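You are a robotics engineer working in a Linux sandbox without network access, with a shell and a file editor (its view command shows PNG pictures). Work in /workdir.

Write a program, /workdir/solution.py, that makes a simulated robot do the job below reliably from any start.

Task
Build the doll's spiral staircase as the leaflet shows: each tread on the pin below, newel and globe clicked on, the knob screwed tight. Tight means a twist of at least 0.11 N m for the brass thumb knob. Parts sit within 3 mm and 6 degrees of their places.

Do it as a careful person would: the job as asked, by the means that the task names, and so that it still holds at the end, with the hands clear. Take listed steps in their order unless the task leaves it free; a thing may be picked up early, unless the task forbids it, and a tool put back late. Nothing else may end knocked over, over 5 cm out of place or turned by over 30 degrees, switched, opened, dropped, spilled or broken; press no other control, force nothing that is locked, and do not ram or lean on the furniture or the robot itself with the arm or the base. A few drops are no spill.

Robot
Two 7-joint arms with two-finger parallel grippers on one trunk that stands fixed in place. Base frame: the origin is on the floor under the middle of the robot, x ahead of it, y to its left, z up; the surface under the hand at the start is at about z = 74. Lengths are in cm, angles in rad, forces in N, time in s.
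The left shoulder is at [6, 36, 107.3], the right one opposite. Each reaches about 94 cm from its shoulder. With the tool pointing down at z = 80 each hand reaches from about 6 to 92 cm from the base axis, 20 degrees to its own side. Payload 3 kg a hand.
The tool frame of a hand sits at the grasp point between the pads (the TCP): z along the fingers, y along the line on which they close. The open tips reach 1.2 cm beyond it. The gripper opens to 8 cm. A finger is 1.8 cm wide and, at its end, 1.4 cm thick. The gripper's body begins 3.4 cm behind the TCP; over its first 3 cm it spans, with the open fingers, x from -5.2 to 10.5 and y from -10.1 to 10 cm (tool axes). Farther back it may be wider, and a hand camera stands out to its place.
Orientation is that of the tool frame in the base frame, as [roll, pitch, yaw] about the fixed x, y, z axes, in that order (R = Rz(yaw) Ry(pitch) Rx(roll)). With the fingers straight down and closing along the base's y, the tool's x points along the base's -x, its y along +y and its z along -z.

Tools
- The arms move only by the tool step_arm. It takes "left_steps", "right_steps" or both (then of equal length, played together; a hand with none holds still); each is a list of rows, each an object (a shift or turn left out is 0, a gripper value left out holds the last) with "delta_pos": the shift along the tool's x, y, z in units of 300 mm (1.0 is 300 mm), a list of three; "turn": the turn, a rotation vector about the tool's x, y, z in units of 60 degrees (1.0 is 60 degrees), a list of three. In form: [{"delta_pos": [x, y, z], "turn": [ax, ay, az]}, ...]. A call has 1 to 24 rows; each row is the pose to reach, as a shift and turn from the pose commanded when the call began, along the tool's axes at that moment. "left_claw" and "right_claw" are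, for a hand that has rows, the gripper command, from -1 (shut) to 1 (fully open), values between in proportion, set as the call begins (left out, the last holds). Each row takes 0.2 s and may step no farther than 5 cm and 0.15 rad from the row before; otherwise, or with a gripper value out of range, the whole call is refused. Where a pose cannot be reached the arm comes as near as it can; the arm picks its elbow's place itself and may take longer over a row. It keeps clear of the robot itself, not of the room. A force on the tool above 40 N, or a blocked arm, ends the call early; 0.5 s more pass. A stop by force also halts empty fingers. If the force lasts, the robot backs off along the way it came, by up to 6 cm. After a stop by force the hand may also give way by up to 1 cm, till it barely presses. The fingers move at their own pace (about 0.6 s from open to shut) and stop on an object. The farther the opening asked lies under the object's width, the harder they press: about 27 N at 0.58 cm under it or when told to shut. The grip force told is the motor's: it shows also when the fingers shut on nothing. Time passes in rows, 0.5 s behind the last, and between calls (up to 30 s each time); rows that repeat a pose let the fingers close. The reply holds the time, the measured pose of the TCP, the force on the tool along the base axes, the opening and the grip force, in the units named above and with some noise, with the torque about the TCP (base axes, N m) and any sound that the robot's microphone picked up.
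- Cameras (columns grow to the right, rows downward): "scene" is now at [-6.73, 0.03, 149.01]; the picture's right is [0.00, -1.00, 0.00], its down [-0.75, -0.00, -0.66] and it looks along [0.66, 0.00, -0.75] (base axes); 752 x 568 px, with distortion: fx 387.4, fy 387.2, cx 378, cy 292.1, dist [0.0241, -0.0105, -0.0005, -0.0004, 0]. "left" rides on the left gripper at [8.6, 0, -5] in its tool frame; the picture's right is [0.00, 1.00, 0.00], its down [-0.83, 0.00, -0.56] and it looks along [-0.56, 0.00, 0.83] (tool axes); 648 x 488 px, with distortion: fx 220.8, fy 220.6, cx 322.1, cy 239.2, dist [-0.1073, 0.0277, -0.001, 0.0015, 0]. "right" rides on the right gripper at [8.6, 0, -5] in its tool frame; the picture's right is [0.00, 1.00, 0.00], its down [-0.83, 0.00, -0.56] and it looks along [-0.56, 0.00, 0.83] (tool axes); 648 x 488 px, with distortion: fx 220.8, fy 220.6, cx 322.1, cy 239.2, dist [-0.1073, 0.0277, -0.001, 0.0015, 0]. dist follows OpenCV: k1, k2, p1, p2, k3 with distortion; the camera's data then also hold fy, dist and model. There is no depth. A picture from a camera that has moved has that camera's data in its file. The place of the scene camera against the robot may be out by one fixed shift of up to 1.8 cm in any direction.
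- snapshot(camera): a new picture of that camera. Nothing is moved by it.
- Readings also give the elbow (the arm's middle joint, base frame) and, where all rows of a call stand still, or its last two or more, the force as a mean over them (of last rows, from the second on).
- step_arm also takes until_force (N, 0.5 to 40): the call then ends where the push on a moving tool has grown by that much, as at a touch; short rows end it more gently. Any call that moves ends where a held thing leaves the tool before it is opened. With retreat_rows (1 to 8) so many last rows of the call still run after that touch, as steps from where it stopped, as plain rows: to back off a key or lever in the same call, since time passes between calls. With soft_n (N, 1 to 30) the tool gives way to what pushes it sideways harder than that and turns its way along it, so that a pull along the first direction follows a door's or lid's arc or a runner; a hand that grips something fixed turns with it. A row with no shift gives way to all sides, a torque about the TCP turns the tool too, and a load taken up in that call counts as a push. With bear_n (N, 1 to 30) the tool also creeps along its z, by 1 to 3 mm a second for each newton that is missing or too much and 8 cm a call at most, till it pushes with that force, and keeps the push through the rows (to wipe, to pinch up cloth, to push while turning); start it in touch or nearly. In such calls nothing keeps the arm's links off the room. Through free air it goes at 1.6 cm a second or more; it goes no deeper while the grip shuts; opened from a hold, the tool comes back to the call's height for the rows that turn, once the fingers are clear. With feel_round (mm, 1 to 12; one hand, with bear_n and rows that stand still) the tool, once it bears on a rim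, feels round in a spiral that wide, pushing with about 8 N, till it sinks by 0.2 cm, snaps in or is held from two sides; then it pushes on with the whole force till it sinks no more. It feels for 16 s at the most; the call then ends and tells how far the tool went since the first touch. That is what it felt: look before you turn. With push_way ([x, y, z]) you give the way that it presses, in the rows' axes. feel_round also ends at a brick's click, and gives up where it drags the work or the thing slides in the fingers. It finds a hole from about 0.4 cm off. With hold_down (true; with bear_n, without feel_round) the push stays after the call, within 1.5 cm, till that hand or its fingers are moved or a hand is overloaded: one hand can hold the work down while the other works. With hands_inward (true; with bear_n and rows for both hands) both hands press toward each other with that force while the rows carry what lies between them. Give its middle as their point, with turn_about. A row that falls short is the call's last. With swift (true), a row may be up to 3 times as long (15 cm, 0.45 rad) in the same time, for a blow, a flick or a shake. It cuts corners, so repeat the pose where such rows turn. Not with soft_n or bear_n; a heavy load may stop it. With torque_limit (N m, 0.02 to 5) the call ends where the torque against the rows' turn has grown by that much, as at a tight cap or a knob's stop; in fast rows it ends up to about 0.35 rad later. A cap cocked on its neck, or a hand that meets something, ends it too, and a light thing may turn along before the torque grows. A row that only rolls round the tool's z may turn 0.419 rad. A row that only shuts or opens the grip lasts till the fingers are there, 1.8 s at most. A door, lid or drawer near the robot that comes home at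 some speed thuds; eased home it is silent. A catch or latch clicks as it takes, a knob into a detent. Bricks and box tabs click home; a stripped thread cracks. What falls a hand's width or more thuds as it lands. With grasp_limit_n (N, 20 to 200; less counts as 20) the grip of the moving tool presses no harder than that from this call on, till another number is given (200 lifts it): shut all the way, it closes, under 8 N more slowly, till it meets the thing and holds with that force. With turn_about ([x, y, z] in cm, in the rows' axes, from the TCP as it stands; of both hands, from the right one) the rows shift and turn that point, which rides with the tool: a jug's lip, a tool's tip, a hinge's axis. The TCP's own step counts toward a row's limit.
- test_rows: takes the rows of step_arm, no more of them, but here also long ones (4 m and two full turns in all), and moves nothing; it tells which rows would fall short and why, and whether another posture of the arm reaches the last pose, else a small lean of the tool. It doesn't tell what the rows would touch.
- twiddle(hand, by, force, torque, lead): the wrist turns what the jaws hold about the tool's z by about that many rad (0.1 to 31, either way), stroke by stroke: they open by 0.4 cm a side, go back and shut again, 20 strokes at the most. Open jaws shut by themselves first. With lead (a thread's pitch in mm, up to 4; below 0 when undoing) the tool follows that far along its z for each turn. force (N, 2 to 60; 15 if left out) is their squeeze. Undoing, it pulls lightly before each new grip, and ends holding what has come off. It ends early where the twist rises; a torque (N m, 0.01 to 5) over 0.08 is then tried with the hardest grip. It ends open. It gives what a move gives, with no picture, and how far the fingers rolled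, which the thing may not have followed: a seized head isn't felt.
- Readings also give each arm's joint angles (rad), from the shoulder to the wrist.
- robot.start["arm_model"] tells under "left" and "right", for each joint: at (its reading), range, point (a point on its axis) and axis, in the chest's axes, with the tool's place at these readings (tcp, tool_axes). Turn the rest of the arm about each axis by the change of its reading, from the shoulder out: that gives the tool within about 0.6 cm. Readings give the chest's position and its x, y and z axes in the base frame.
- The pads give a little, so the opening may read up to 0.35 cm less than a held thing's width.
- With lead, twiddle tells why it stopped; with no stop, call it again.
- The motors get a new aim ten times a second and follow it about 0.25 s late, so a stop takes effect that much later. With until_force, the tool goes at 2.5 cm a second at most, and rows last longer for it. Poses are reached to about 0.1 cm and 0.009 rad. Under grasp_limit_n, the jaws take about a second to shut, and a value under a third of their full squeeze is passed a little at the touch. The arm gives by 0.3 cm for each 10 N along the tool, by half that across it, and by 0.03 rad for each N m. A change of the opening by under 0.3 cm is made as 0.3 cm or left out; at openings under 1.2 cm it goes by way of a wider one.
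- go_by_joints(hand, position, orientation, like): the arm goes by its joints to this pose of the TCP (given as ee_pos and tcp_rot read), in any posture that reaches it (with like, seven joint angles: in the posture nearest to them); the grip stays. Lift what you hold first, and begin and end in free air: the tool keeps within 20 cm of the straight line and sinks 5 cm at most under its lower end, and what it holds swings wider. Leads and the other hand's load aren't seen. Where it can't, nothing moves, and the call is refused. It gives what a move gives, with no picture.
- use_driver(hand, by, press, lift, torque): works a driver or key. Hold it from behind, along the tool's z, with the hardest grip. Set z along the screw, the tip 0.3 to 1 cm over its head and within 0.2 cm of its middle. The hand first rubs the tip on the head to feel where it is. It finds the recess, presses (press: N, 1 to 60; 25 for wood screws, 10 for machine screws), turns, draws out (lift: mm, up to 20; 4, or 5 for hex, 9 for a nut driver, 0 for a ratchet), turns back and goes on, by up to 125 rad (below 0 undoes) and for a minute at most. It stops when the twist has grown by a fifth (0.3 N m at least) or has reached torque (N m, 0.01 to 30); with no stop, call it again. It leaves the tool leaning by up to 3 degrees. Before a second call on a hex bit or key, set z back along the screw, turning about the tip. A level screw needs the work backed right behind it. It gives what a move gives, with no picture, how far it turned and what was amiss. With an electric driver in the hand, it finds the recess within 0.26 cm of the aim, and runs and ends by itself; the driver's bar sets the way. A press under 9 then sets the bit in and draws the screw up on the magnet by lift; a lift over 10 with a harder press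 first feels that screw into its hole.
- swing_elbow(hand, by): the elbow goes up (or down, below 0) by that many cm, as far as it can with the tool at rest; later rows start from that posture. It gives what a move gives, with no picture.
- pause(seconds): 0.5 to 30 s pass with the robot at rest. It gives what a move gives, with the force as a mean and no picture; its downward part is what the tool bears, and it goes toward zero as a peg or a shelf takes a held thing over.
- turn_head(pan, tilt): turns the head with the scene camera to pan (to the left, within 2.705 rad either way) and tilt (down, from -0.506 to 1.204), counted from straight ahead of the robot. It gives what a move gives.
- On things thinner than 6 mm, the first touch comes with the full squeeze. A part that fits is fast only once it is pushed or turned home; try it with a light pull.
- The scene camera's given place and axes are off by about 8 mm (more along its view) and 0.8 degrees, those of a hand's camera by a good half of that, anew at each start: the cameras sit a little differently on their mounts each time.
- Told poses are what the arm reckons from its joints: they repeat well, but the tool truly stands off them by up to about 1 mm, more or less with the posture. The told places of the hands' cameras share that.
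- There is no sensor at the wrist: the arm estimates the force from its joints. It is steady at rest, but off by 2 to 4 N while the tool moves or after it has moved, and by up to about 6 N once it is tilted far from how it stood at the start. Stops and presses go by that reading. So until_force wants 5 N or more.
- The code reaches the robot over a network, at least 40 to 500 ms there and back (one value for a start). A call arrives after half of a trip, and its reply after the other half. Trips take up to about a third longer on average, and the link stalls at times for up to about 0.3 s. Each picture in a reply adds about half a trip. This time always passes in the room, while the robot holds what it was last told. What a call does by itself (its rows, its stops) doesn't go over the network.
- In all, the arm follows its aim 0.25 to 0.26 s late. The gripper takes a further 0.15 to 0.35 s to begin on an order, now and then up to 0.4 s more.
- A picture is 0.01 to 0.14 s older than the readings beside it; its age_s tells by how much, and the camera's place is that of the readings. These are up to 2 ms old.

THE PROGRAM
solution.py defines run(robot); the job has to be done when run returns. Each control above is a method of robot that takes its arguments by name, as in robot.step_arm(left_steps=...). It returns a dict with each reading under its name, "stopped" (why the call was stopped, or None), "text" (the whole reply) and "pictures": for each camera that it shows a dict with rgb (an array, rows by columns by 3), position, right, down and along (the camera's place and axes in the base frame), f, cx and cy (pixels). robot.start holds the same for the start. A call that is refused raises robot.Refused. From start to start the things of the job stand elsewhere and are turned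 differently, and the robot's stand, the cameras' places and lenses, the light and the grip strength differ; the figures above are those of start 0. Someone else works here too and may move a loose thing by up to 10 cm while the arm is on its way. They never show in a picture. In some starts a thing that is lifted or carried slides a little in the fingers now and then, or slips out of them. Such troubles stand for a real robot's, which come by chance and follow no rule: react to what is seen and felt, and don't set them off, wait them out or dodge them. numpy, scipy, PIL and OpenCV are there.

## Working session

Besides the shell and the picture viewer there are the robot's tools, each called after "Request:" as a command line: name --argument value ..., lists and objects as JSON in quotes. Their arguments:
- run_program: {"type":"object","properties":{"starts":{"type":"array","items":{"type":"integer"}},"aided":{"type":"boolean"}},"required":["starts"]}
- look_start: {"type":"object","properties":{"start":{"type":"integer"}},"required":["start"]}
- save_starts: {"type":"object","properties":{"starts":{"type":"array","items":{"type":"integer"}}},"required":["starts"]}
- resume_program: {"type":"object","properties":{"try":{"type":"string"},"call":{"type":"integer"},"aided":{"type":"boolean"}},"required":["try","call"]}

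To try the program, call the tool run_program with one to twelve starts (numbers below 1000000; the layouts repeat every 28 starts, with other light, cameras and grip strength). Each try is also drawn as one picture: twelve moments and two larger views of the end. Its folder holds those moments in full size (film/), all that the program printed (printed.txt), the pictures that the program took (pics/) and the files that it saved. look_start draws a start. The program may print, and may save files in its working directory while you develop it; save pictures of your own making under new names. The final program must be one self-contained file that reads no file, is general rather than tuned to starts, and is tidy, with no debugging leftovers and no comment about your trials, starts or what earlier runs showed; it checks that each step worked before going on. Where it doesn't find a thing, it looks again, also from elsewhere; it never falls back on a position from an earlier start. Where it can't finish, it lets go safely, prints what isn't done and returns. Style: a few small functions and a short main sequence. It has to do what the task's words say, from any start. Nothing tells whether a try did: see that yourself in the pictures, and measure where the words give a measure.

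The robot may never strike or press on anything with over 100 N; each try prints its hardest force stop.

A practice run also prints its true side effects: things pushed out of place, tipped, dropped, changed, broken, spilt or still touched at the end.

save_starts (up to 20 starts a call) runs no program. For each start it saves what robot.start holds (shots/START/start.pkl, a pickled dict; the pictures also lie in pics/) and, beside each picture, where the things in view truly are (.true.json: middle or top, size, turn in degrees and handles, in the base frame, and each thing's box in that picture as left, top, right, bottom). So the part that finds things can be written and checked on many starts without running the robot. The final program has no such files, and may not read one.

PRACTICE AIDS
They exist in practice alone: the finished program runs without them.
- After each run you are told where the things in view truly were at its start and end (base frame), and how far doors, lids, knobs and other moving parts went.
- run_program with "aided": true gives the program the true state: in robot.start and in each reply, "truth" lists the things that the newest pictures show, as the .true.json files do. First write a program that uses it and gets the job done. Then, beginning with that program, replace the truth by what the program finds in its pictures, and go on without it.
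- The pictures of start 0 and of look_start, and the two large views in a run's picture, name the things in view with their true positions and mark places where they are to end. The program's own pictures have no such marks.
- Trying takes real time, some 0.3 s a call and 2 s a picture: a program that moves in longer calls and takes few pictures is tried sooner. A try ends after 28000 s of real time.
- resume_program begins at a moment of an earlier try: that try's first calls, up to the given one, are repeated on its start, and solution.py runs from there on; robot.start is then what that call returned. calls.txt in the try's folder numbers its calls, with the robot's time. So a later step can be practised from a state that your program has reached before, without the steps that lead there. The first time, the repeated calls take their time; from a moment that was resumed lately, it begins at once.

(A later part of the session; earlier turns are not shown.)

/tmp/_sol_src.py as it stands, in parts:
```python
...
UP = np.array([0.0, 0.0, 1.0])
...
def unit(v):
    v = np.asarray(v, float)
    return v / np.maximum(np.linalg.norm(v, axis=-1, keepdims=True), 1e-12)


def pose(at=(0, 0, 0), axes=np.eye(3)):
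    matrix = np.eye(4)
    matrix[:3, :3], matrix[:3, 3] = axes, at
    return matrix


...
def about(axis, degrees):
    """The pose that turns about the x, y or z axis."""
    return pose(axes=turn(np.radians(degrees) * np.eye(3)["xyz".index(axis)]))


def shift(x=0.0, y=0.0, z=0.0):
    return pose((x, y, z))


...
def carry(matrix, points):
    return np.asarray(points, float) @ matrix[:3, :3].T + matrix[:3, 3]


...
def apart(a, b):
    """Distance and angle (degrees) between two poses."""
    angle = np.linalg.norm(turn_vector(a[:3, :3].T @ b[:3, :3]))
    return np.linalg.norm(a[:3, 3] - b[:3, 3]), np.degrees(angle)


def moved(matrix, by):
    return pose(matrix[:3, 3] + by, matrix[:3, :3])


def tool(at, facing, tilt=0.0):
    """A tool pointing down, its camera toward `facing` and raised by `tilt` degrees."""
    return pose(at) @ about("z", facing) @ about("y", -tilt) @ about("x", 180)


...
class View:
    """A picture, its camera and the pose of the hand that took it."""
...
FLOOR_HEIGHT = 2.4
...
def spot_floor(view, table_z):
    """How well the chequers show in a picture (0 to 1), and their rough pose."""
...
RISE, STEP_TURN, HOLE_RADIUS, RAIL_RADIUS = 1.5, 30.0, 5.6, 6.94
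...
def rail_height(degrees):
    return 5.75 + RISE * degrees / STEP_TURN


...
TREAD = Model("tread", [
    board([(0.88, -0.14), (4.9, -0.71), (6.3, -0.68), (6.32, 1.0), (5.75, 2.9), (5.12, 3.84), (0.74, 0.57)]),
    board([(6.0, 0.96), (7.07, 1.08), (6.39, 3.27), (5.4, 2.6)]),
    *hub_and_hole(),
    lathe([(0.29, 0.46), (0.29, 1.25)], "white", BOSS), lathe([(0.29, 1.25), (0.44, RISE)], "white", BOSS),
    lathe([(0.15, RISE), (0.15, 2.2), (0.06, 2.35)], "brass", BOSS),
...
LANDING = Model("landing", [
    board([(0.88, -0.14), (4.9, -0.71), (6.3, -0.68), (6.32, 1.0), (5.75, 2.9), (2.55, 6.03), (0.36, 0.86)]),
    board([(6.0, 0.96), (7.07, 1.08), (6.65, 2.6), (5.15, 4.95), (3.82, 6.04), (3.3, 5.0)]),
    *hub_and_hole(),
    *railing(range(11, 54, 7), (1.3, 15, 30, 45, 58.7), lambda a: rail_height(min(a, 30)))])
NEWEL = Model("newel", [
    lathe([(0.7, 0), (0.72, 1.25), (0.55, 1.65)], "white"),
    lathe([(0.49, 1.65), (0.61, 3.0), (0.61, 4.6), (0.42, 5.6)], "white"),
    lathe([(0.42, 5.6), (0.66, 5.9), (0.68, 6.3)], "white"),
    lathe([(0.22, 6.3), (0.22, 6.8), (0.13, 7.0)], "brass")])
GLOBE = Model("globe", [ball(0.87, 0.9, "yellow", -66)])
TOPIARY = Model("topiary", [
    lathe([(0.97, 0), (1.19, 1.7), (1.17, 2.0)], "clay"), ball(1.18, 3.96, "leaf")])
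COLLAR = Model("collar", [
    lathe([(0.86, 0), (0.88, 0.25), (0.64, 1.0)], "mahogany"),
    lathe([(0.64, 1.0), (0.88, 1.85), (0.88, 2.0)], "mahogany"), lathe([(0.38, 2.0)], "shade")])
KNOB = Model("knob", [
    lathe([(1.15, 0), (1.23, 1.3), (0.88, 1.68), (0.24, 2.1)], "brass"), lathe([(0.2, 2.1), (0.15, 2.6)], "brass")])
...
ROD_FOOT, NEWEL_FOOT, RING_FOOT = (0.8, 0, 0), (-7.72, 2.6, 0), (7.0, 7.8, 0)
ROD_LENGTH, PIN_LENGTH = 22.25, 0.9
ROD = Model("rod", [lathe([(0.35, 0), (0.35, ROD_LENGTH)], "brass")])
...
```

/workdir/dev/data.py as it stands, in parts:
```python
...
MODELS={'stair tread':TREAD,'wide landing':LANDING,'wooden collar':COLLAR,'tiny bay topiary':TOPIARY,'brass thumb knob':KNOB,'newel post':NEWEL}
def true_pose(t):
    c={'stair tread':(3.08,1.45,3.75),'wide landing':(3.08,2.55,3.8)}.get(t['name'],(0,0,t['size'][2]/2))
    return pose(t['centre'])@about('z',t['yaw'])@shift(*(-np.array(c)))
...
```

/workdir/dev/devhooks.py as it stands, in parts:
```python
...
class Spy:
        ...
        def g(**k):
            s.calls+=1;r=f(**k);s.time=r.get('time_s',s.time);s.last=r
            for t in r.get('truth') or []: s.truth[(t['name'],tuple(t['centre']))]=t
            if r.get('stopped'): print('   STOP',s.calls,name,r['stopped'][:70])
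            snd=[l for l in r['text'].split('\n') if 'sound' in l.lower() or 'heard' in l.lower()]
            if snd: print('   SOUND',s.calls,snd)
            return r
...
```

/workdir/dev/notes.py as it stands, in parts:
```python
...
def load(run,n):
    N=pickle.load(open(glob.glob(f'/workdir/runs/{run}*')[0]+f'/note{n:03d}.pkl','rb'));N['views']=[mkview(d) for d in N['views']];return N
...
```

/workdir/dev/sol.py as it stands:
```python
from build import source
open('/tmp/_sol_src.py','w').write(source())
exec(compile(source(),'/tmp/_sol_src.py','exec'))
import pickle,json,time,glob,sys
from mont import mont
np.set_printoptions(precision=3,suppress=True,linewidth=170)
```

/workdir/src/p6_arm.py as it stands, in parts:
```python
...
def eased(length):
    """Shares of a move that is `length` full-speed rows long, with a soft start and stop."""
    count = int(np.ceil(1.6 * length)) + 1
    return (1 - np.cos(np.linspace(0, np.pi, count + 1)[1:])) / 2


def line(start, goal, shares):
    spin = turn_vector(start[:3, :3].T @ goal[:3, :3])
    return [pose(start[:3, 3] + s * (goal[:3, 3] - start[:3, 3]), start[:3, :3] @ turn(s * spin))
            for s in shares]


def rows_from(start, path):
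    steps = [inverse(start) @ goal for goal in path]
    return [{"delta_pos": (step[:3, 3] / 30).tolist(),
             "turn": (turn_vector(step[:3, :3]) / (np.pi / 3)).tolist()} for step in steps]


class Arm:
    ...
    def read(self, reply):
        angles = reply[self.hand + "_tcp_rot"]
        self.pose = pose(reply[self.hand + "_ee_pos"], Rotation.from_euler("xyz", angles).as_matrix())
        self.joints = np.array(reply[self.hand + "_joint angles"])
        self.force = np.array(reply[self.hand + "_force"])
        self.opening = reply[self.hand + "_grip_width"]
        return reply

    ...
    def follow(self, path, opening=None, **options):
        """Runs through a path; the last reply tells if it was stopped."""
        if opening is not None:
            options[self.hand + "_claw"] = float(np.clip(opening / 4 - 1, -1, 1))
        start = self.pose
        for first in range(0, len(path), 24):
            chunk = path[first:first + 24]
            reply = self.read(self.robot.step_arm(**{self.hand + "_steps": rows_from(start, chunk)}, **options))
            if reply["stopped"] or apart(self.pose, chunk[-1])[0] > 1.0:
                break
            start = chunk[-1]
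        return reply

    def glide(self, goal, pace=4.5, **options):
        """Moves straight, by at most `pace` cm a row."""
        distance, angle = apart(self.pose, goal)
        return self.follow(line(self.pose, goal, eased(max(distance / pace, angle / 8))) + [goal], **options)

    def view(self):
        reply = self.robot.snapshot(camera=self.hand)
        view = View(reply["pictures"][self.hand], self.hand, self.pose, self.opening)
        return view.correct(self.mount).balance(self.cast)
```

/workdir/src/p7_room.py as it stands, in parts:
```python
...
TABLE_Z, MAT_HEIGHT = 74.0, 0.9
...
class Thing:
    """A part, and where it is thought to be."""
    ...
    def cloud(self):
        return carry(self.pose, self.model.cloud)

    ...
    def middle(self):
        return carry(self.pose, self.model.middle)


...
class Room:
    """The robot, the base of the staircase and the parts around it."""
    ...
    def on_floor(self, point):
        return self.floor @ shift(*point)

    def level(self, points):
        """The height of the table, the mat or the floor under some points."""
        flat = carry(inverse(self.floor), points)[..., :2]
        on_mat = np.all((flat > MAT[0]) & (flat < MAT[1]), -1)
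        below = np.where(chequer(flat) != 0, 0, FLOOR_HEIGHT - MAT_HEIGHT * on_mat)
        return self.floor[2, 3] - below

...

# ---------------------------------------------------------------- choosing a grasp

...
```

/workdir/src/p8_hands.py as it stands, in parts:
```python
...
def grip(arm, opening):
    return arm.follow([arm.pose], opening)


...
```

```bash
cd /workdir && python - <<'E'
s=open('src/p6_arm.py').read()
s=s.replace('''        self.pose = pose(reply[self.hand + "_ee_pos"]''','''        self.aim = self.pose = pose(reply[self.hand + "_ee_pos"]''')
a=s.index("        start = self.pose\n        for first");b=s.index("    def glide")
s=s[:a]+'''        for first in range(0, len(path), 24):
            chunk = path[first:first + 24]
            reply = self.read(self.robot.step_arm(**{self.hand + "_steps": rows_from(self.aim, chunk)}, **options))
            distance, angle = apart(self.pose, chunk[-1])
            if reply["stopped"] or distance > 1.0:
                break
            if distance < 0.15 and angle < 0.8:
                self.aim = line(chunk[-1], self.pose, [0.25])[0]
        return reply

'''+s[b:]
s=s.replace('''    def view(self):''','''    def grip(self, opening):
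        return self.follow([self.aim], opening)

    def view(self):''')
s=s.replace("line(self.pose, goal, eased(max(distance / pace","line(self.aim, goal, eased(max(distance / pace")
open('src/p6_arm.py','w').write(s)

s=open('src/p7_room.py').read()
a=s.index("# ---------------------------------------------------------------- choosing a grasp")
open('src/p7_room.py','w').write(s[:a].rstrip()+'\n')
E
git mv 2>/dev/null; mv src/p8_hands.py src/p9_hands.py
cat > src/p8_plan.py <<'E'


# ---------------------------------------------------------------- choosing a grasp

LOOK_HEIGHT = 7.0


class Grasp:
    """Where the tool sits on a part, how wide the part is there, and how unwelcome that hold is."""

    def __init__(self, kind, site, tilt, back, width, cost):
        self.pose = site @ tool((0, 0, 0), 0, tilt) @ shift(z=-back)
        self.kind, self.tilt, self.width, self.cost = kind, tilt, width, cost
        self.opening = width + 1.7


def rail_grasps(degrees):
    site = about("z", degrees) @ shift(RAIL_RADIUS - 0.05, 0, rail_height(min(degrees, 30)) - 0.1)
    return [Grasp("rail", site @ about("z", facing), tilt, 0.0, 0.36, abs(tilt - 35) / 150)
            for facing in (-90, 90) for tilt in (-30, -15, 0, 15, 30, 45, 55, 65)]


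def hub_grasps(degrees):
    return [Grasp("hub", about("z", degrees + facing) @ shift(z=1.0), tilt, 0.65, 1.84, 0.8)
            for facing in (0, 180) for tilt in range(-60, 61, 20)]


def waist_grasps(height, width, backs):
    return [Grasp("waist", shift(z=height), tilt, back, width, abs(tilt) / 50 + back / 2)
            for tilt in range(-90, 91, 15) for back in backs]


GRASPS = {TREAD: rail_grasps(22.5) + hub_grasps(15),
          LANDING: rail_grasps(22.5) + rail_grasps(37.5) + hub_grasps(30),
          TOPIARY: waist_grasps(2.9, 2.36, (0, 0.7)), NEWEL: waist_grasps(4.1, 1.22, (0, 0.8)),
          GLOBE: waist_grasps(0.9, 1.74, (0.5, 0.8)), COLLAR: waist_grasps(1.0, 1.76, (0.4, 0.55, 0.8)),
          KNOB: waist_grasps(0.85, 2.42, (0.55, 0.8))}


def way_out(at):
    """The direction between up and back in which open fingers slide off a part."""
    return unit(UP - at[2, 1] * at[:3, 1] - 0.5 * at[:3, 2])


def ease(room, arm, thing, grasp, at, detours=()):
    """How roomy a grasp is on a part at a pose, and that pose, turned as suits best if the part is round.

    The hand must also be free when it is shifted by each of the `detours`.
    """
    options = at @ np.array([about("z", angle) for angle in range(0, 360, 15 if thing.model.round else 360)])
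    tools = options @ grasp.pose
    others = copy.copy(room)
    others.things = [other for other in room.things if other is not thing]
    stages = [[moved(t, rise * way_out(t)) for t in tools] for rise in (0, 3, LOOK_HEIGHT)]
    stages += [[moved(t, detour) for t in tools] for detour in detours]
    margins = others.margins(arm, np.concatenate(stages), grasp.opening, Thing(thing.model, at))
    gap, spare = (margin.reshape(len(stages), -1).min(0) for margin in margins)
    score = np.minimum(gap, 1.5) + np.minimum(spare, 6) / 6 + 0.05 * np.minimum(gap, 3) + 0.01 * np.minimum(spare, 15)
    score[(gap < 0.35) | (spare < 0.5)] = -np.inf
    return score.max(), options[score.argmax()]


class Plan:
    """One arm taking one part from its start to a target."""

    def __init__(self, score, arm, thing, grasp, start, target):
        self.score, self.arm, self.thing, self.grasp = score, arm, thing, grasp
        self.start, self.target = start, target


class Place:
    """Somewhere to put a part, and the grasps with which the arms can do that."""

    def __init__(self, room, model, at, allowed=lambda grasp: True, detours=()):
        self.room, self.model, self.pose, self.detours = room, model, at, detours
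        self.grasps = sorted(filter(allowed, GRASPS[model]), key=lambda grasp: grasp.cost)
        self.known = {}

    def plan(self, things):
        """The roomiest way to bring one of some like parts here, if there is any."""
        best = None
        for grasp, arm in itertools.product(self.grasps, self.room.arms):
            if best and best.score > 2.5 - grasp.cost:
                break
            if (grasp, arm) not in self.known:
                self.known[grasp, arm] = ease(self.room, arm, things[0], grasp, self.pose, self.detours)
            at_target, target = self.known[grasp, arm]
            for thing in things if np.isfinite(at_target) else []:
                at_start, start = ease(self.room, arm, thing, grasp, thing.pose)
                score = 0.8 * min(at_start, at_target) + 0.1 * (at_start + at_target) - grasp.cost
                if score > (best.score if best else -np.inf):
                    best = Plan(score, arm, thing, grasp, start, target)
        return best


def free_spots(room):
    """Places on the mat for a part's middle, well apart, the emptiest first."""
    spots = carry(room.floor, [(x, y, MAT_HEIGHT - FLOOR_HEIGHT) for x in (-15.5, -11, -6, 0) for y in range(-30, 31, 3)
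                               if x < -15 or abs(y) > 17])
    taken = np.concatenate([carry(room.on_floor(ROD_FOOT), ROD.cloud)] + [thing.cloud for thing in room.things])
    space = cKDTree(taken[:, :2]).query(spots[:, :2])[0]
    chosen = []
    for index in np.argsort(-np.minimum(space, 13) + 0.03 * np.abs(spots[:, 1] - room.floor[1, 3])):
        if space[index] > 5.5 and all(np.linalg.norm(spots[index] - spot) > 10 for spot in chosen):
            chosen.append(spots[index])
    return chosen


def plan_stopover(room, things, place):
    """A way to stand one of some like parts on the mat so that it can go on from there to its place."""
    model, onward = place.model, []
    for spot in free_spots(room)[:4]:
        for angle in range(0, 360, 360 if model.round else 45):
            at = pose(spot) @ about("z", angle) @ shift(*-model.middle[:2])
            plan = place.plan([Thing(model, at)])
            onward += [plan] if plan else []
    best = None
    for plan in sorted(onward, key=lambda plan: -plan.score)[:8]:
        first = Place(room, model, plan.thing.pose).plan(things)
        if first:
            first.score = min(first.score + 0.5, plan.score)
            best = first if best is None or first.score > best.score else best
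        if best and best.score >= plan.score:
            break
    return best
E
cat > src/p9_hands.py <<'E'
E
cat > /tmp/t9.py <<'E'
import sys;sys.path.insert(0,'/workdir/dev')
from data import *
class R: pass
def mkroom(s):
    r=R();r.start=pickle.load(open(f'/workdir/shots/{s}/start.pkl','rb'));room=Room(r)
    T={}
    for f in glob.glob(f'/workdir/shots/{s}/pics/*.true.json'):
        for t in json.load(open(f))['things']: T[(t['name'],tuple(t['centre']))]=t
    T=[t for t in T.values() if t['name'] in MODELS]
    c=spot_floor(View(r.start['pictures']['scene']),74)[1][:3,3]
    room.floor=shift(55.4+5*round((c[0]-55.4)/5),7+5*round((c[1]-7)/5),76.4)
    room.things=[Thing(MODELS[t['name']],true_pose(t)) for t in T]
    for t in room.things: t.pose[2,3]=room.level(t.cloud[t.model.cloud[:,2]<.1]).max()
    for a in room.arms:a.pose=tool((38,room.floor[1,3]+44*a.side,106),180)
    return room
def show(p): return f'{p.score:.1f}{p.arm.hand[0]}{p.grasp.tilt}'+('h' if p.grasp.kind=='hub' else '') if p else 'NONE'
def do(room,place,name):
    th=[t for t in room.things if t.model is place.model and not t.placed]
    if not th: return ''
    p=place.plan(th);o=name+':'
    if not p or p.score<.9:
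        q=plan_stopover(room,th,place)
        if q and (not p or q.score>p.score+.3):
            q.thing.pose=q.target;o+='('+show(q)+')';p=place.plan([q.thing])
    t=p.thing if p else th[0];t.pose=place.pose;t.placed=True
    return o+show(p)
if __name__=='__main__':
  for s in map(int,sys.argv[1:]):
    room=mkroom(s);t0=time.time();out=[];rod=room.on_floor(ROD_FOOT)
    up=lambda g:abs(g.tilt)<=30
    out.append(do(room,Place(room,TOPIARY,room.on_floor(RING_FOOT),up),'top'))
    out.append(do(room,Place(room,NEWEL,room.on_floor(NEWEL_FOOT),up),'new'))
    room.things.append(Thing(GLOBE,room.on_floor(NEWEL_FOOT)@shift(z=6.3),True))
    for k in range(12):
        seat=rod@shift(z=1.5*k)@about('z',180+30*k);rise=ROD_LENGTH-1.5*k;F=(seat@about('z',22))[:3,:3]
        det=[z*UP for z in np.linspace(0,rise+1,int(rise/4)+2)[1:]]+[F@(2.2,y,rise-1.5) for y in (-3,3)]
        out.append(do(room,Place(room,TREAD if k<11 else LANDING,seat,lambda g:g.kind=='rail',det),str(k)))
    out.append(do(room,Place(room,COLLAR,rod@shift(z=18),lambda g:True,[5*UP]),'col'))
    out.append(do(room,Place(room,KNOB,rod@shift(z=20),lambda g:g.tilt==0,[3*UP]),'knob'))
    print(s,room.floor[:2,3],' '.join(out),round(time.time()-t0),flush=True)
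E
export OMP_NUM_THREADS=1 OPENBLAS_NUM_THREADS=1; (python /tmp/t9.py $(seq 0 13) > /tmp/o1 & python /tmp/t9.py $(seq 14 27) > /tmp/o2; wait); cat /tmp/o1 /tmp/o2
```

```text
0 [65.4  2. ] top:(2.4r-15)2.4l0 new:2.4r0 0:2.4r55 1:1.8r45 2:2.0r55 3:2.3l55 4:1.6l55 5:1.6l45 6:2.2l65 7:(2.0l65)2.0r65 8:(2.5l15)2.5r65 9:2.2l65 10:NONE 11:2.3r0 col:NONE knob:1.7l0 50
1 [60.4  2. ] top:2.4l0 new:2.3r0 0:2.4r55 1:1.8r45 2:2.1r55 3:2.4l55 4:2.2l55 5:2.2r55 6:1.6r45 7:(2.3l15)2.3r55 8:(2.4l65)2.4r55 9:2.5l30 10:(1.5l-20h)2.6l30 11:2.2r45 col:1.4r0 knob:1.9r0 16
2 [65.4  7. ] top:(0.5r60)1.5l0 new:2.4r0 0:2.4r55 1:1.8r45 2:2.1r55 3:2.3l55 4:2.1l55 5:2.0r55 6:2.5l65 7:NONE 8:1.7r65 9:2.4l0 10:1.3l55 11:2.5r15 col:1.0l30 knob:1.8l0 13
3 [55.4  7. ] top:2.5l0 new:2.3r0 0:2.1l55 1:2.0r45 2:2.3r55 3:2.4l55 4:2.4l55 5:1.8l45 6:2.5l65 7:1.7l65 8:1.6l45 9:2.4l15 10:2.5l30 11:2.5r65 col:1.3r0 knob:1.1r0 8
4 [70.4 -8. ] top:0.9r30 new:2.7l0 0:2.4r55 1:1.8r45 2:1.6l55 3:NONE 4:0.8r65 5:1.6r45 6:1.7l65 7:1.7r65 8:1.4r45 9:2.0r0 10:1.5l45 11:2.5r0 col:(1.4l-15)1.4r0 knob:(2.1l0)2.1r0 22
5 [70.4  2. ] top:(2.4r15)2.4l0 new:2.6l0 0:2.4r55 1:1.8r45 2:1.7r55 3:2.2l55 4:NONE 5:(1.9l30)1.9r55 6:2.2l65 7:NONE 8:2.3r55 9:2.1r15 10:2.1l55 11:2.0r30 col:1.2l0 knob:1.9l0 13
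6 [ 65.4 -13. ] top:(1.4r0)1.4l0 new:2.7l0 0:2.4r55 1:2.0r55 2:1.9l55 3:NONE 4:1.7r55 5:2.0r55 6:1.5r45 7:(2.4l45)2.4r65 8:(2.4r15)2.4r65 9:2.4l15 10:(1.6l0h)2.6l30 11:2.5r0 col:1.2r15 knob:1.3l0 25
7 [75.4  2. ] top:0.7l-30 new:2.7l0 0:2.3r55 1:1.8r45 2:1.5r55 3:1.7l55 4:NONE 5:NONE 6:2.0l55 7:NONE 8:(2.1r15)2.1r65 9:2.2l-15 10:(2.5r15)2.5l30 11:2.2r30 col:0.5l0 knob:NONE 22
8 [60.4 -3. ] top:1.6l0 new:2.3l0 0:2.4r55 1:2.0r55 2:1.9r55 3:2.3l55 4:1.5l55 5:1.9r55 6:1.9l65 7:2.4r55 8:2.2r55 9:2.6l30 10:2.7l30 11:2.6r30 col:1.3l0 knob:(1.9l-15)2.1l0 15
9 [55.4 -8. ] top:2.0l0 new:2.4l0 0:2.5r65 1:1.9r45 2:2.2l55 3:2.3l55 4:1.8r55 5:2.3r55 6:1.8r45 7:1.8r45 8:2.2l65 9:1.5l0 10:(1.9l0h)2.6l30 11:2.7r30 col:1.3l0 knob:1.8l0 19
10 [60.4  2. ] top:1.7l0 new:2.3r0 0:2.4r55 1:2.0r55 2:2.1r55 3:2.3l55 4:2.1l55 5:2.0r55 6:2.3l65 7:1.5r45 8:1.5r45 9:2.5l45 10:1.6l15 11:2.3r45 col:1.3r0 knob:(2.1r15)2.1l0 13
11 [70.4 -8. ] top:0.2r30 new:2.7l0 0:2.4r55 1:1.8r45 2:1.6l55 3:NONE 4:0.8r65 5:2.0r55 6:1.7l65 7:1.8r55 8:(2.4l0)2.4r65 9:2.2l45 10:(1.6l0h)2.5l30 11:1.8r15 col:1.0r15 knob:1.5r0 25
12 [75.4 -8. ] top:(0.5r30)0.9l-30 new:2.6l0 0:1.6r45 1:1.6r45 2:1.6l55 3:NONE 4:(0.8r30)0.8r65 5:(1.6r30)1.6r55 6:(1.7l15)1.7l65 7:(1.8r15)1.8r65 8:(2.1r15)2.1r65 9:1.4l0 10:NONE 11:2.4r0 col:0.9r0 knob:(1.6l-15)1.6r0 39
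13 [75.4  2. ] top:NONE new:2.7l0 0:2.3r55 1:1.8r45 2:1.5r55 3:1.6l55 4:NONE 5:NONE 6:(2.2l15)2.2l65 7:NONE 8:(2.1r30)2.1r65 9:1.6r30 10:1.2l-15 11:2.6r45 col:0.5l0 knob:NONE 17
14 [75.4 -3. ] top:NONE new:2.7l0 0:2.3r55 1:1.8r45 2:1.0l45 3:NONE 4:NONE 5:(0.8r30)0.8r65 6:2.0l65 7:NONE 8:(2.3r30)2.3r65 9:1.8l0 10:(1.5l0h)2.5l30 11:2.4r0 col:0.6r0 knob:1.3r0 26
15 [65.4  2. ] top:(1.7r0)1.7l0 new:2.4r0 0:2.1r55 1:1.9r45 2:2.0r55 3:2.3l55 4:1.7l55 5:2.3r55 6:2.2l65 7:1.6r55 8:1.9r45 9:2.5l30 10:2.5l45 11:2.5r15 col:1.3r0 knob:2.1r0 13
16 [65.4 -8. ] top:1.1r30 new:2.6l0 0:2.2r65 1:1.9r45 2:1.8l55 3:1.7l55 4:1.1r65 5:2.3r55 6:1.0r45 7:(2.4r30)2.4r65 8:1.7l65 9:2.4l15 10:2.5r0 11:2.7r30 col:1.4r0 knob:1.7l0 9
17 [75.4 -8. ] top:0.9l-30 new:2.6l0 0:2.3r55 1:1.8r45 2:1.6l55 3:NONE 4:0.8r65 5:(1.6r30)1.6r55 6:1.7l65 7:(1.8r15)1.8r65 8:(2.1l0)2.1r65 9:2.0l65 10:(1.5r20h)2.3r-15 11:(1.2r0)2.6r30 col:0.8r0 knob:NONE 44
18 [70.4 -8. ] top:0.1r30 new:2.7l0 0:2.4r55 1:1.8r45 2:1.6l55 3:NONE 4:0.8r65 5:1.6r45 6:1.7l65 7:1.7r55 8:1.4r45 9:2.4r15 10:(1.6l0h)2.5l30 11:2.6r30 col:0.9r-15 knob:1.7r0 22
19 [65.4  2. ] top:1.2l15 new:2.4r0 0:2.1r55 1:1.8r45 2:2.0r55 3:2.3l55 4:1.6l55 5:1.6l45 6:1.9l55 7:(2.0r15)2.0r65 8:(2.5l45)2.5r65 9:1.9r15 10:1.8l55 11:2.6r45 col:1.4l0 knob:2.1l0 14
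20 [ 75.4 -13. ] top:-0.1r30 new:2.4r0 0:2.4r55 1:1.7r45 2:NONE 3:NONE 4:1.7r55 5:(1.7r30)1.7r55 6:NONE 7:(2.2r30)2.2r65 8:1.1l45 9:(1.7l0h)2.5l45 10:(1.1l0h)2.4r0 11:2.1r0 col:1.1r0 knob:1.8r0 30
21 [75.4 -8. ] top:NONE new:2.6l0 0:2.4r55 1:1.8r45 2:1.6l55 3:NONE 4:0.8r65 5:1.6r55 6:1.7l65 7:1.6r65 8:(2.1l-15)2.1r65 9:1.7r15 10:(1.4l0h)2.3r-15 11:2.4r0 col:0.9r0 knob:1.5r0 30
22 [70.4  7. ] top:2.6l0 new:2.5r0 0:2.4r55 1:1.8r45 2:(2.0r30)2.0r55 3:2.3l55 4:1.6l55 5:1.1l45 6:2.4l65 7:NONE 8:(2.1l0)2.1r65 9:2.4l15 10:2.0l45 11:2.4r0 col:1.3l0 knob:(2.1r-15)2.1l0 13
23 [55.4  2. ] top:1.6l0 new:2.4r15 0:2.4r55 1:2.1r55 2:2.2r55 3:2.3l55 4:2.1l55 5:1.8l45 6:2.3l65 7:(2.4r15)2.4r55 8:1.8l65 9:2.4l30 10:(1.4l20h)2.7l30 11:2.4r55 col:1.3l0 knob:(1.8r15)2.1r0 27
24 [75.4 -3. ] top:NONE new:2.7l0 0:2.3r55 1:1.7r45 2:1.0l45 3:NONE 4:NONE 5:0.8r65 6:(2.0l15)2.0l65 7:NONE 8:(2.3l-15)2.3r65 9:(2.5r0)2.5l30 10:(1.5l0h)2.5l30 11:2.4r0 col:0.5r0 knob:1.2r0 32
25 [70.4 -3. ] top:1.0l0 new:2.7l0 0:2.1r55 1:1.8r45 2:1.6r55 3:1.7l55 4:NONE 5:(2.1r30)2.1r55 6:(1.9l30)1.9l65 7:1.7r65 8:1.6r45 9:2.3l15 10:0.9l65 11:2.6r30 col:1.2r0 knob:(2.0r-15)2.0r0 14
26 [65.4  2. ] top:1.2l15 new:2.4r0 0:2.4r55 1:1.9r45 2:1.5l55 3:2.3l55 4:1.6l55 5:1.6l45 6:2.2l65 7:1.9r65 8:1.8r45 9:2.5l45 10:2.1r0 11:2.6r30 col:1.4r0 knob:1.6l0 10
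27 [55.4  7. ] top:1.6l0 new:2.3r0 0:2.1l55 1:2.0r45 2:2.3r55 3:2.4l55 4:2.3l55 5:1.9r55 6:2.5l65 7:1.7l65 8:1.5l45 9:2.3l30 10:(2.0l0h)2.7l30 11:2.5r30 col:1.4r0 knob:1.7r0 17
```

```bash
cd /workdir && ls -la src dev && wc -l src/*.py && cat src/p1_geometry.py src/p2_view.py src/p3_floor.py
```

```text
dev:
total 92
drwxr-xr-x 2 agent agent 4096 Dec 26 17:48 .
drwxr-xr-x 9 agent agent 4096 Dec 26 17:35 ..
-rw-r--r-- 1 agent agent 2775 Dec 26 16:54 base.py
-rw-r--r-- 1 agent agent  359 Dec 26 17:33 build.py
-rw-r--r-- 1 agent agent  993 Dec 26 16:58 cal0.py
-rw-r--r-- 1 agent agent 2037 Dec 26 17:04 cal1.py
-rw-r--r-- 1 agent agent  455 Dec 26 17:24 cal_s0.pkl
-rw-r--r-- 1 agent agent  272 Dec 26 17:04 cal_start0.npy
-rw-r--r-- 1 agent agent  993 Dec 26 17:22 cases.py
-rw-r--r-- 1 agent agent  626 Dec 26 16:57 crop.py
-rw-r--r-- 1 agent agent 2948 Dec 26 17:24 data.py
-rw-r--r-- 1 agent agent 2320 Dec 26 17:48 devhooks.py
-rw-r--r-- 1 agent agent 1076 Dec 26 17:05 meas.py
-rw-r--r-- 1 agent agent  611 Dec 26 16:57 mont.py
-rw-r--r-- 1 agent agent 1218 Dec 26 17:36 notes.py
-rw-r--r-- 1 agent agent  236 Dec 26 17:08 sol.py
-rw-r--r-- 1 agent agent  510 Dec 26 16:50 t1.py
-rw-r--r-- 1 agent agent 1378 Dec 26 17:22 treadpar.py
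-rw-r--r-- 1 agent agent 2456 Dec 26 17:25 tune.py
-rw-r--r-- 1 agent agent 2668 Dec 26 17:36 x1.py
-rw-r--r-- 1 agent agent 2153 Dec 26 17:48 x2.py
-rw-r--r-- 1 agent agent 1986 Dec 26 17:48 x_exp.py
-rw-r--r-- 1 agent agent 1587 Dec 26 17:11 x_survey.py

src:
total 64
drwxr-xr-x 2 agent agent 4096 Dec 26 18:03 .
drwxr-xr-x 9 agent agent 4096 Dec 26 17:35 ..
-rw-r--r-- 1 agent agent 2380 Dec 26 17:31 p1_geometry.py
-rw-r--r-- 1 agent agent 3087 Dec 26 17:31 p2_view.py
-rw-r--r-- 1 agent agent 4380 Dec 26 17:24 p3_floor.py
-rw-r--r-- 1 agent agent 4908 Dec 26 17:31 p4_models.py
-rw-r--r-- 1 agent agent 6708 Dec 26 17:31 p5_fit.py
-rw-r--r-- 1 agent agent 7002 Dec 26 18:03 p6_arm.py
-rw-r--r-- 1 agent agent 6845 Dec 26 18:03 p7_room.py
-rw-r--r-- 1 agent agent 5861 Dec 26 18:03 p8_plan.py
-rw-r--r-- 1 agent agent    0 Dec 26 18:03 p9_hands.py
   93 src/p1_geometry.py
   70 src/p2_view.py
   88 src/p3_floor.py
  102 src/p4_models.py
  127 src/p5_fit.py
  134 src/p6_arm.py
  137 src/p7_room.py
  125 src/p8_plan.py
    0 src/p9_hands.py
  876 total
"""Builds the doll's spiral staircase in the order of its leaflet.

Lengths are in cm. A pose is a 4 x 4 matrix in the robot's base frame. The
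chequered floor calibrates the hand cameras; every part is then found by fitting
a model of its outline to pictures, on the table, in the hand and in its place.
"""
import copy
import itertools

import cv2
import numpy as np
from scipy.optimize import least_squares
from scipy.spatial import cKDTree
from scipy.spatial.transform import Rotation

UP = np.array([0.0, 0.0, 1.0])
HANDS = ("left", "right")


class Trouble(Exception):
    """A step did not work out."""


# ---------------------------------------------------------------- geometry

def unit(v):
    v = np.asarray(v, float)
    return v / np.maximum(np.linalg.norm(v, axis=-1, keepdims=True), 1e-12)


def pose(at=(0, 0, 0), axes=np.eye(3)):
    matrix = np.eye(4)
    matrix[:3, :3], matrix[:3, 3] = axes, at
    return matrix


def turn(vector):
    return Rotation.from_rotvec(vector).as_matrix()


def turn_vector(axes):
    return Rotation.from_matrix(axes).as_rotvec()


def about(axis, degrees):
    """The pose that turns about the x, y or z axis."""
    return pose(axes=turn(np.radians(degrees) * np.eye(3)["xyz".index(axis)]))


def shift(x=0.0, y=0.0, z=0.0):
    return pose((x, y, z))


def inverse(matrix):
    return pose(-matrix[:3, :3].T @ matrix[:3, 3], matrix[:3, :3].T)


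def carry(matrix, points):
    return np.asarray(points, float) @ matrix[:3, :3].T + matrix[:3, 3]


def polar(radius, degrees, z=0.0):
    angle = np.radians(degrees)
    return np.stack(np.broadcast_arrays(radius * np.cos(angle), radius * np.sin(angle), z), -1)


def heading(matrix):
    return np.degrees(np.arctan2(matrix[1, 0], matrix[0, 0]))


def lean(matrix):
    return np.degrees(np.arccos(np.clip(matrix[2, 2], -1, 1)))


def wrap(degrees):
    return (degrees + 180) % 360 - 180


def apart(a, b):
    """Distance and angle (degrees) between two poses."""
    angle = np.linalg.norm(turn_vector(a[:3, :3].T @ b[:3, :3]))
    return np.linalg.norm(a[:3, 3] - b[:3, 3]), np.degrees(angle)


def moved(matrix, by):
    return pose(matrix[:3, 3] + by, matrix[:3, :3])


def tool(at, facing, tilt=0.0):
    """A tool pointing down, its camera toward `facing` and raised by `tilt` degrees."""
    return pose(at) @ about("z", facing) @ about("y", -tilt) @ about("x", 180)


# ---------------------------------------------------------------- pictures

class View:
    """A picture, its camera and the pose of the hand that took it."""

    def __init__(self, picture, hand=None, tool_pose=None, opening=8.0):
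        self.rgb = np.asarray(picture["rgb"], np.float32)
        self.hand, self.tool, self.opening = hand, tool_pose, opening
        self.focus = np.array([picture["f"], picture.get("fy", picture["f"])])
        self.centre = np.array([picture["cx"], picture["cy"]])
        self.dist = np.array(picture.get("dist", np.zeros(5)), float)
        u, _, vt = np.linalg.svd(np.c_[picture["right"], picture["down"], picture["along"]])
        self.told = self.camera = pose(picture["position"], u @ vt)

    def correct(self, mount):
        """Applies the error of the camera's mount: a shift and a turn."""
        self.camera = self.told @ pose(mount[:3], turn(mount[3:]))
        return self

    def balance(self, cast):
        """Takes the camera's colour cast out of a lightly smoothed copy."""
        self.smooth = cv2.GaussianBlur(self.rgb / np.float32(cast), (0, 0), 0.6)
        return self

    def from_tool(self):
        """The same view in the frame of its tool, where a held part stands still."""
        view = copy.copy(self)
        view.camera, view.tool = inverse(self.tool) @ self.camera, np.eye(4)
        return view

    @property
    def eye(self):
        return self.camera[:3, 3]

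    def project(self, points):
        local = (np.asarray(points, float) - self.eye) @ self.camera[:3, :3]
        depth = np.maximum(local[..., 2], 0.3)
        x, y = np.clip(local[..., 0] / depth, -3, 3), np.clip(local[..., 1] / depth, -3, 3)
        k1, k2, p1, p2, k3 = self.dist
        r = x * x + y * y
        gain = 1 + r * (k1 + r * (k2 + r * k3))
        bent = (x * gain + 2 * p1 * x * y + p2 * (r + 2 * x * x),
                y * gain + 2 * p2 * x * y + p1 * (r + 2 * y * y))
        return np.stack(bent, -1) * self.focus + self.centre

    def rays(self, pixels):
        flat = ((np.asarray(pixels, float) - self.centre) / self.focus).reshape(-1, 1, 2)
        xy = cv2.undistortPointsIter(flat, np.eye(3), self.dist, None, None, (3, 30, 1e-9))
        return unit(np.c_[xy[:, 0], np.ones(len(xy))] @ self.camera[:3, :3].T)

    def on_level(self, pixels, z):
        rays = self.rays(pixels)
        return self.eye + rays * (z - self.eye[2]) / np.minimum(rays[:, 2:], -1e-3)

    def inside(self, pixels, margin=0):
        size = np.array(self.rgb.shape[1::-1]) - 1
        return np.all((pixels >= margin) & (pixels <= size - margin), -1)


def sample(image, pixels):
    """Values of an image at a 2-d array of places; 0 outside it."""
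    return cv2.remap(image, pixels.astype(np.float32), None, cv2.INTER_LINEAR)


def plan_view(view, image, frame, half, step):
    """An image laid flat on the x-y plane of a frame; rows run along its x."""
    x, y = np.meshgrid(*(np.arange(-h, h + step / 2, step) for h in half), indexing="ij")
    return sample(image, view.project(carry(frame, np.stack([x, y, 0 * x], -1))))


# ---------------------------------------------------------------- the chequered floor

SQUARE = np.array([2.3125, 2.5])
FLOOR_HEIGHT = 2.4


def chequer(points):
    """+1 on a light square, -1 on a dark one, 0 beside the floor."""
    cells = np.floor(points / SQUARE)
    return np.where(np.all((cells >= -4) & (cells < 4), -1), 1 - 2 * (cells.sum(-1) % 2), 0)


def spot_floor(view, table_z):
    """How well the chequers show in a picture (0 to 1), and their rough pose."""
    step, half, reach = 0.4, np.array([48.0, 56.0]), 13.2
    middle = shift(65, 0, table_z + FLOOR_HEIGHT)
    light = np.log(plan_view(view, view.rgb.mean(2), middle, half, step) + 20)
    light = np.tanh(4 * (light - cv2.GaussianBlur(light, (0, 0), 2.5 / step)))
    line = np.arange(-reach, reach + step / 2, step)
    grid = np.stack(np.meshgrid(line, line, indexing="ij"), -1)
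    best = (0.0, None)
    for yaw in range(-90, 90, 3):
        pattern = chequer(grid @ about("z", yaw)[:2, :2]).astype(np.float32)
        match = cv2.matchTemplate(light, pattern, cv2.TM_CCORR) / np.abs(pattern).sum()
        if match.max() > best[0]:
            at = np.array(np.unravel_index(match.argmax(), match.shape)) * step + reach - half
            best = (match.max(), middle @ shift(*at) @ about("z", yaw))
    return best


def chequer_corners(view, floor):
    """The corners seen near their expected places: on the floor, and in the picture."""
    step, half, size, slack = 0.05, 10.0, 12, 18
    flat = plan_view(view, view.rgb.mean(2), floor, (half, half), step)
    signs = np.sign(np.arange(-size, size + 1, dtype=np.float32))
    corners, seen = [], []
    for cell in itertools.product(range(-3, 4), repeat=2):
        row, col = np.rint((cell * SQUARE + half) / step).astype(int)
        span = size + slack
        patch = flat[row - span:row + span + 1, col - span:col + span + 1]
        match = cv2.matchTemplate(patch, np.outer(signs, signs), cv2.TM_CCOEFF_NORMED)
        _, top, _, at = cv2.minMaxLoc(match * (-1) ** (sum(cell) % 2))
        if top > 0.82:
            guess = np.float32([[[col + at[0] - slack, row + at[1] - slack]]])
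            exact = cv2.cornerSubPix(flat, guess, (8, 8), (-1, -1), (3, 30, 0.01))[0, 0]
            corners.append([*(cell * SQUARE), 0])
            seen.append([*(exact[::-1] * step - half), 0])
    return np.reshape(corners, (-1, 3)), view.project(carry(floor, np.reshape(seen, (-1, 3))))


def calibrate(views, table_z):
    """The pose of the floor's middle and each hand camera's mounting error."""
    spotted = [(view, *spot_floor(view, table_z)) for view in views]
    rough = max(spotted, key=lambda entry: entry[1])[2]
    guesses = {view: floor if heading(inverse(rough) @ floor) ** 2 < 90 ** 2 else floor @ about("z", 180)
               for view, score, floor in spotted if score > 0.3 and apart(floor, rough)[0] < 2.2}

    def unpack(x):
        return rough @ pose(x[:3]) @ about("z", x[3]), dict(zip(HANDS, x[4:].reshape(2, 6)))

    def misfit(x):
        floor, mounts = unpack(x)
        errors = [(view.correct(mounts[view.hand]).project(carry(floor, corners)) - pixels).ravel()
                  for view, corners, pixels in seen]
        return np.concatenate(errors + [x[4:] / np.tile([0.5] * 3 + [0.01] * 3, 2)])

    x = np.zeros(16)
    for _ in range(2):
        seen = [(view, *chequer_corners(view, floor)) for view, floor in guesses.items()]
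        seen = [entry for entry in seen if len(entry[1]) >= 12]
        if any(sum(entry[0].hand == hand for entry in seen) < 3 for hand in HANDS):
            raise Trouble("the chequered floor does not show well enough")
        x = least_squares(misfit, x, loss="soft_l1", f_scale=0.5, x_scale="jac").x
        floor, mounts = unpack(x)
        guesses = {view.correct(mounts[view.hand]): floor for view in views}
    if np.median(np.abs(misfit(x))) > 0.8:
        raise Trouble("the pictures of the chequered floor disagree")
    return floor, mounts


def colour_cast(views, floor):
    """The tint of the floor's dark squares, as a camera sees them."""
    middles = (np.array(list(np.ndindex(8, 8))) - 3.5) * SQUARE
    dark = carry(floor, np.c_[middles, np.zeros(64)][chequer(middles) < 0])
    seen = np.concatenate([sample(view.rgb, view.project(dark)[None])[0][in_sight(view, dark)] for view in views])
    return np.median((seen + 1) / (seen[:, 1:2] + 1), 0)
```

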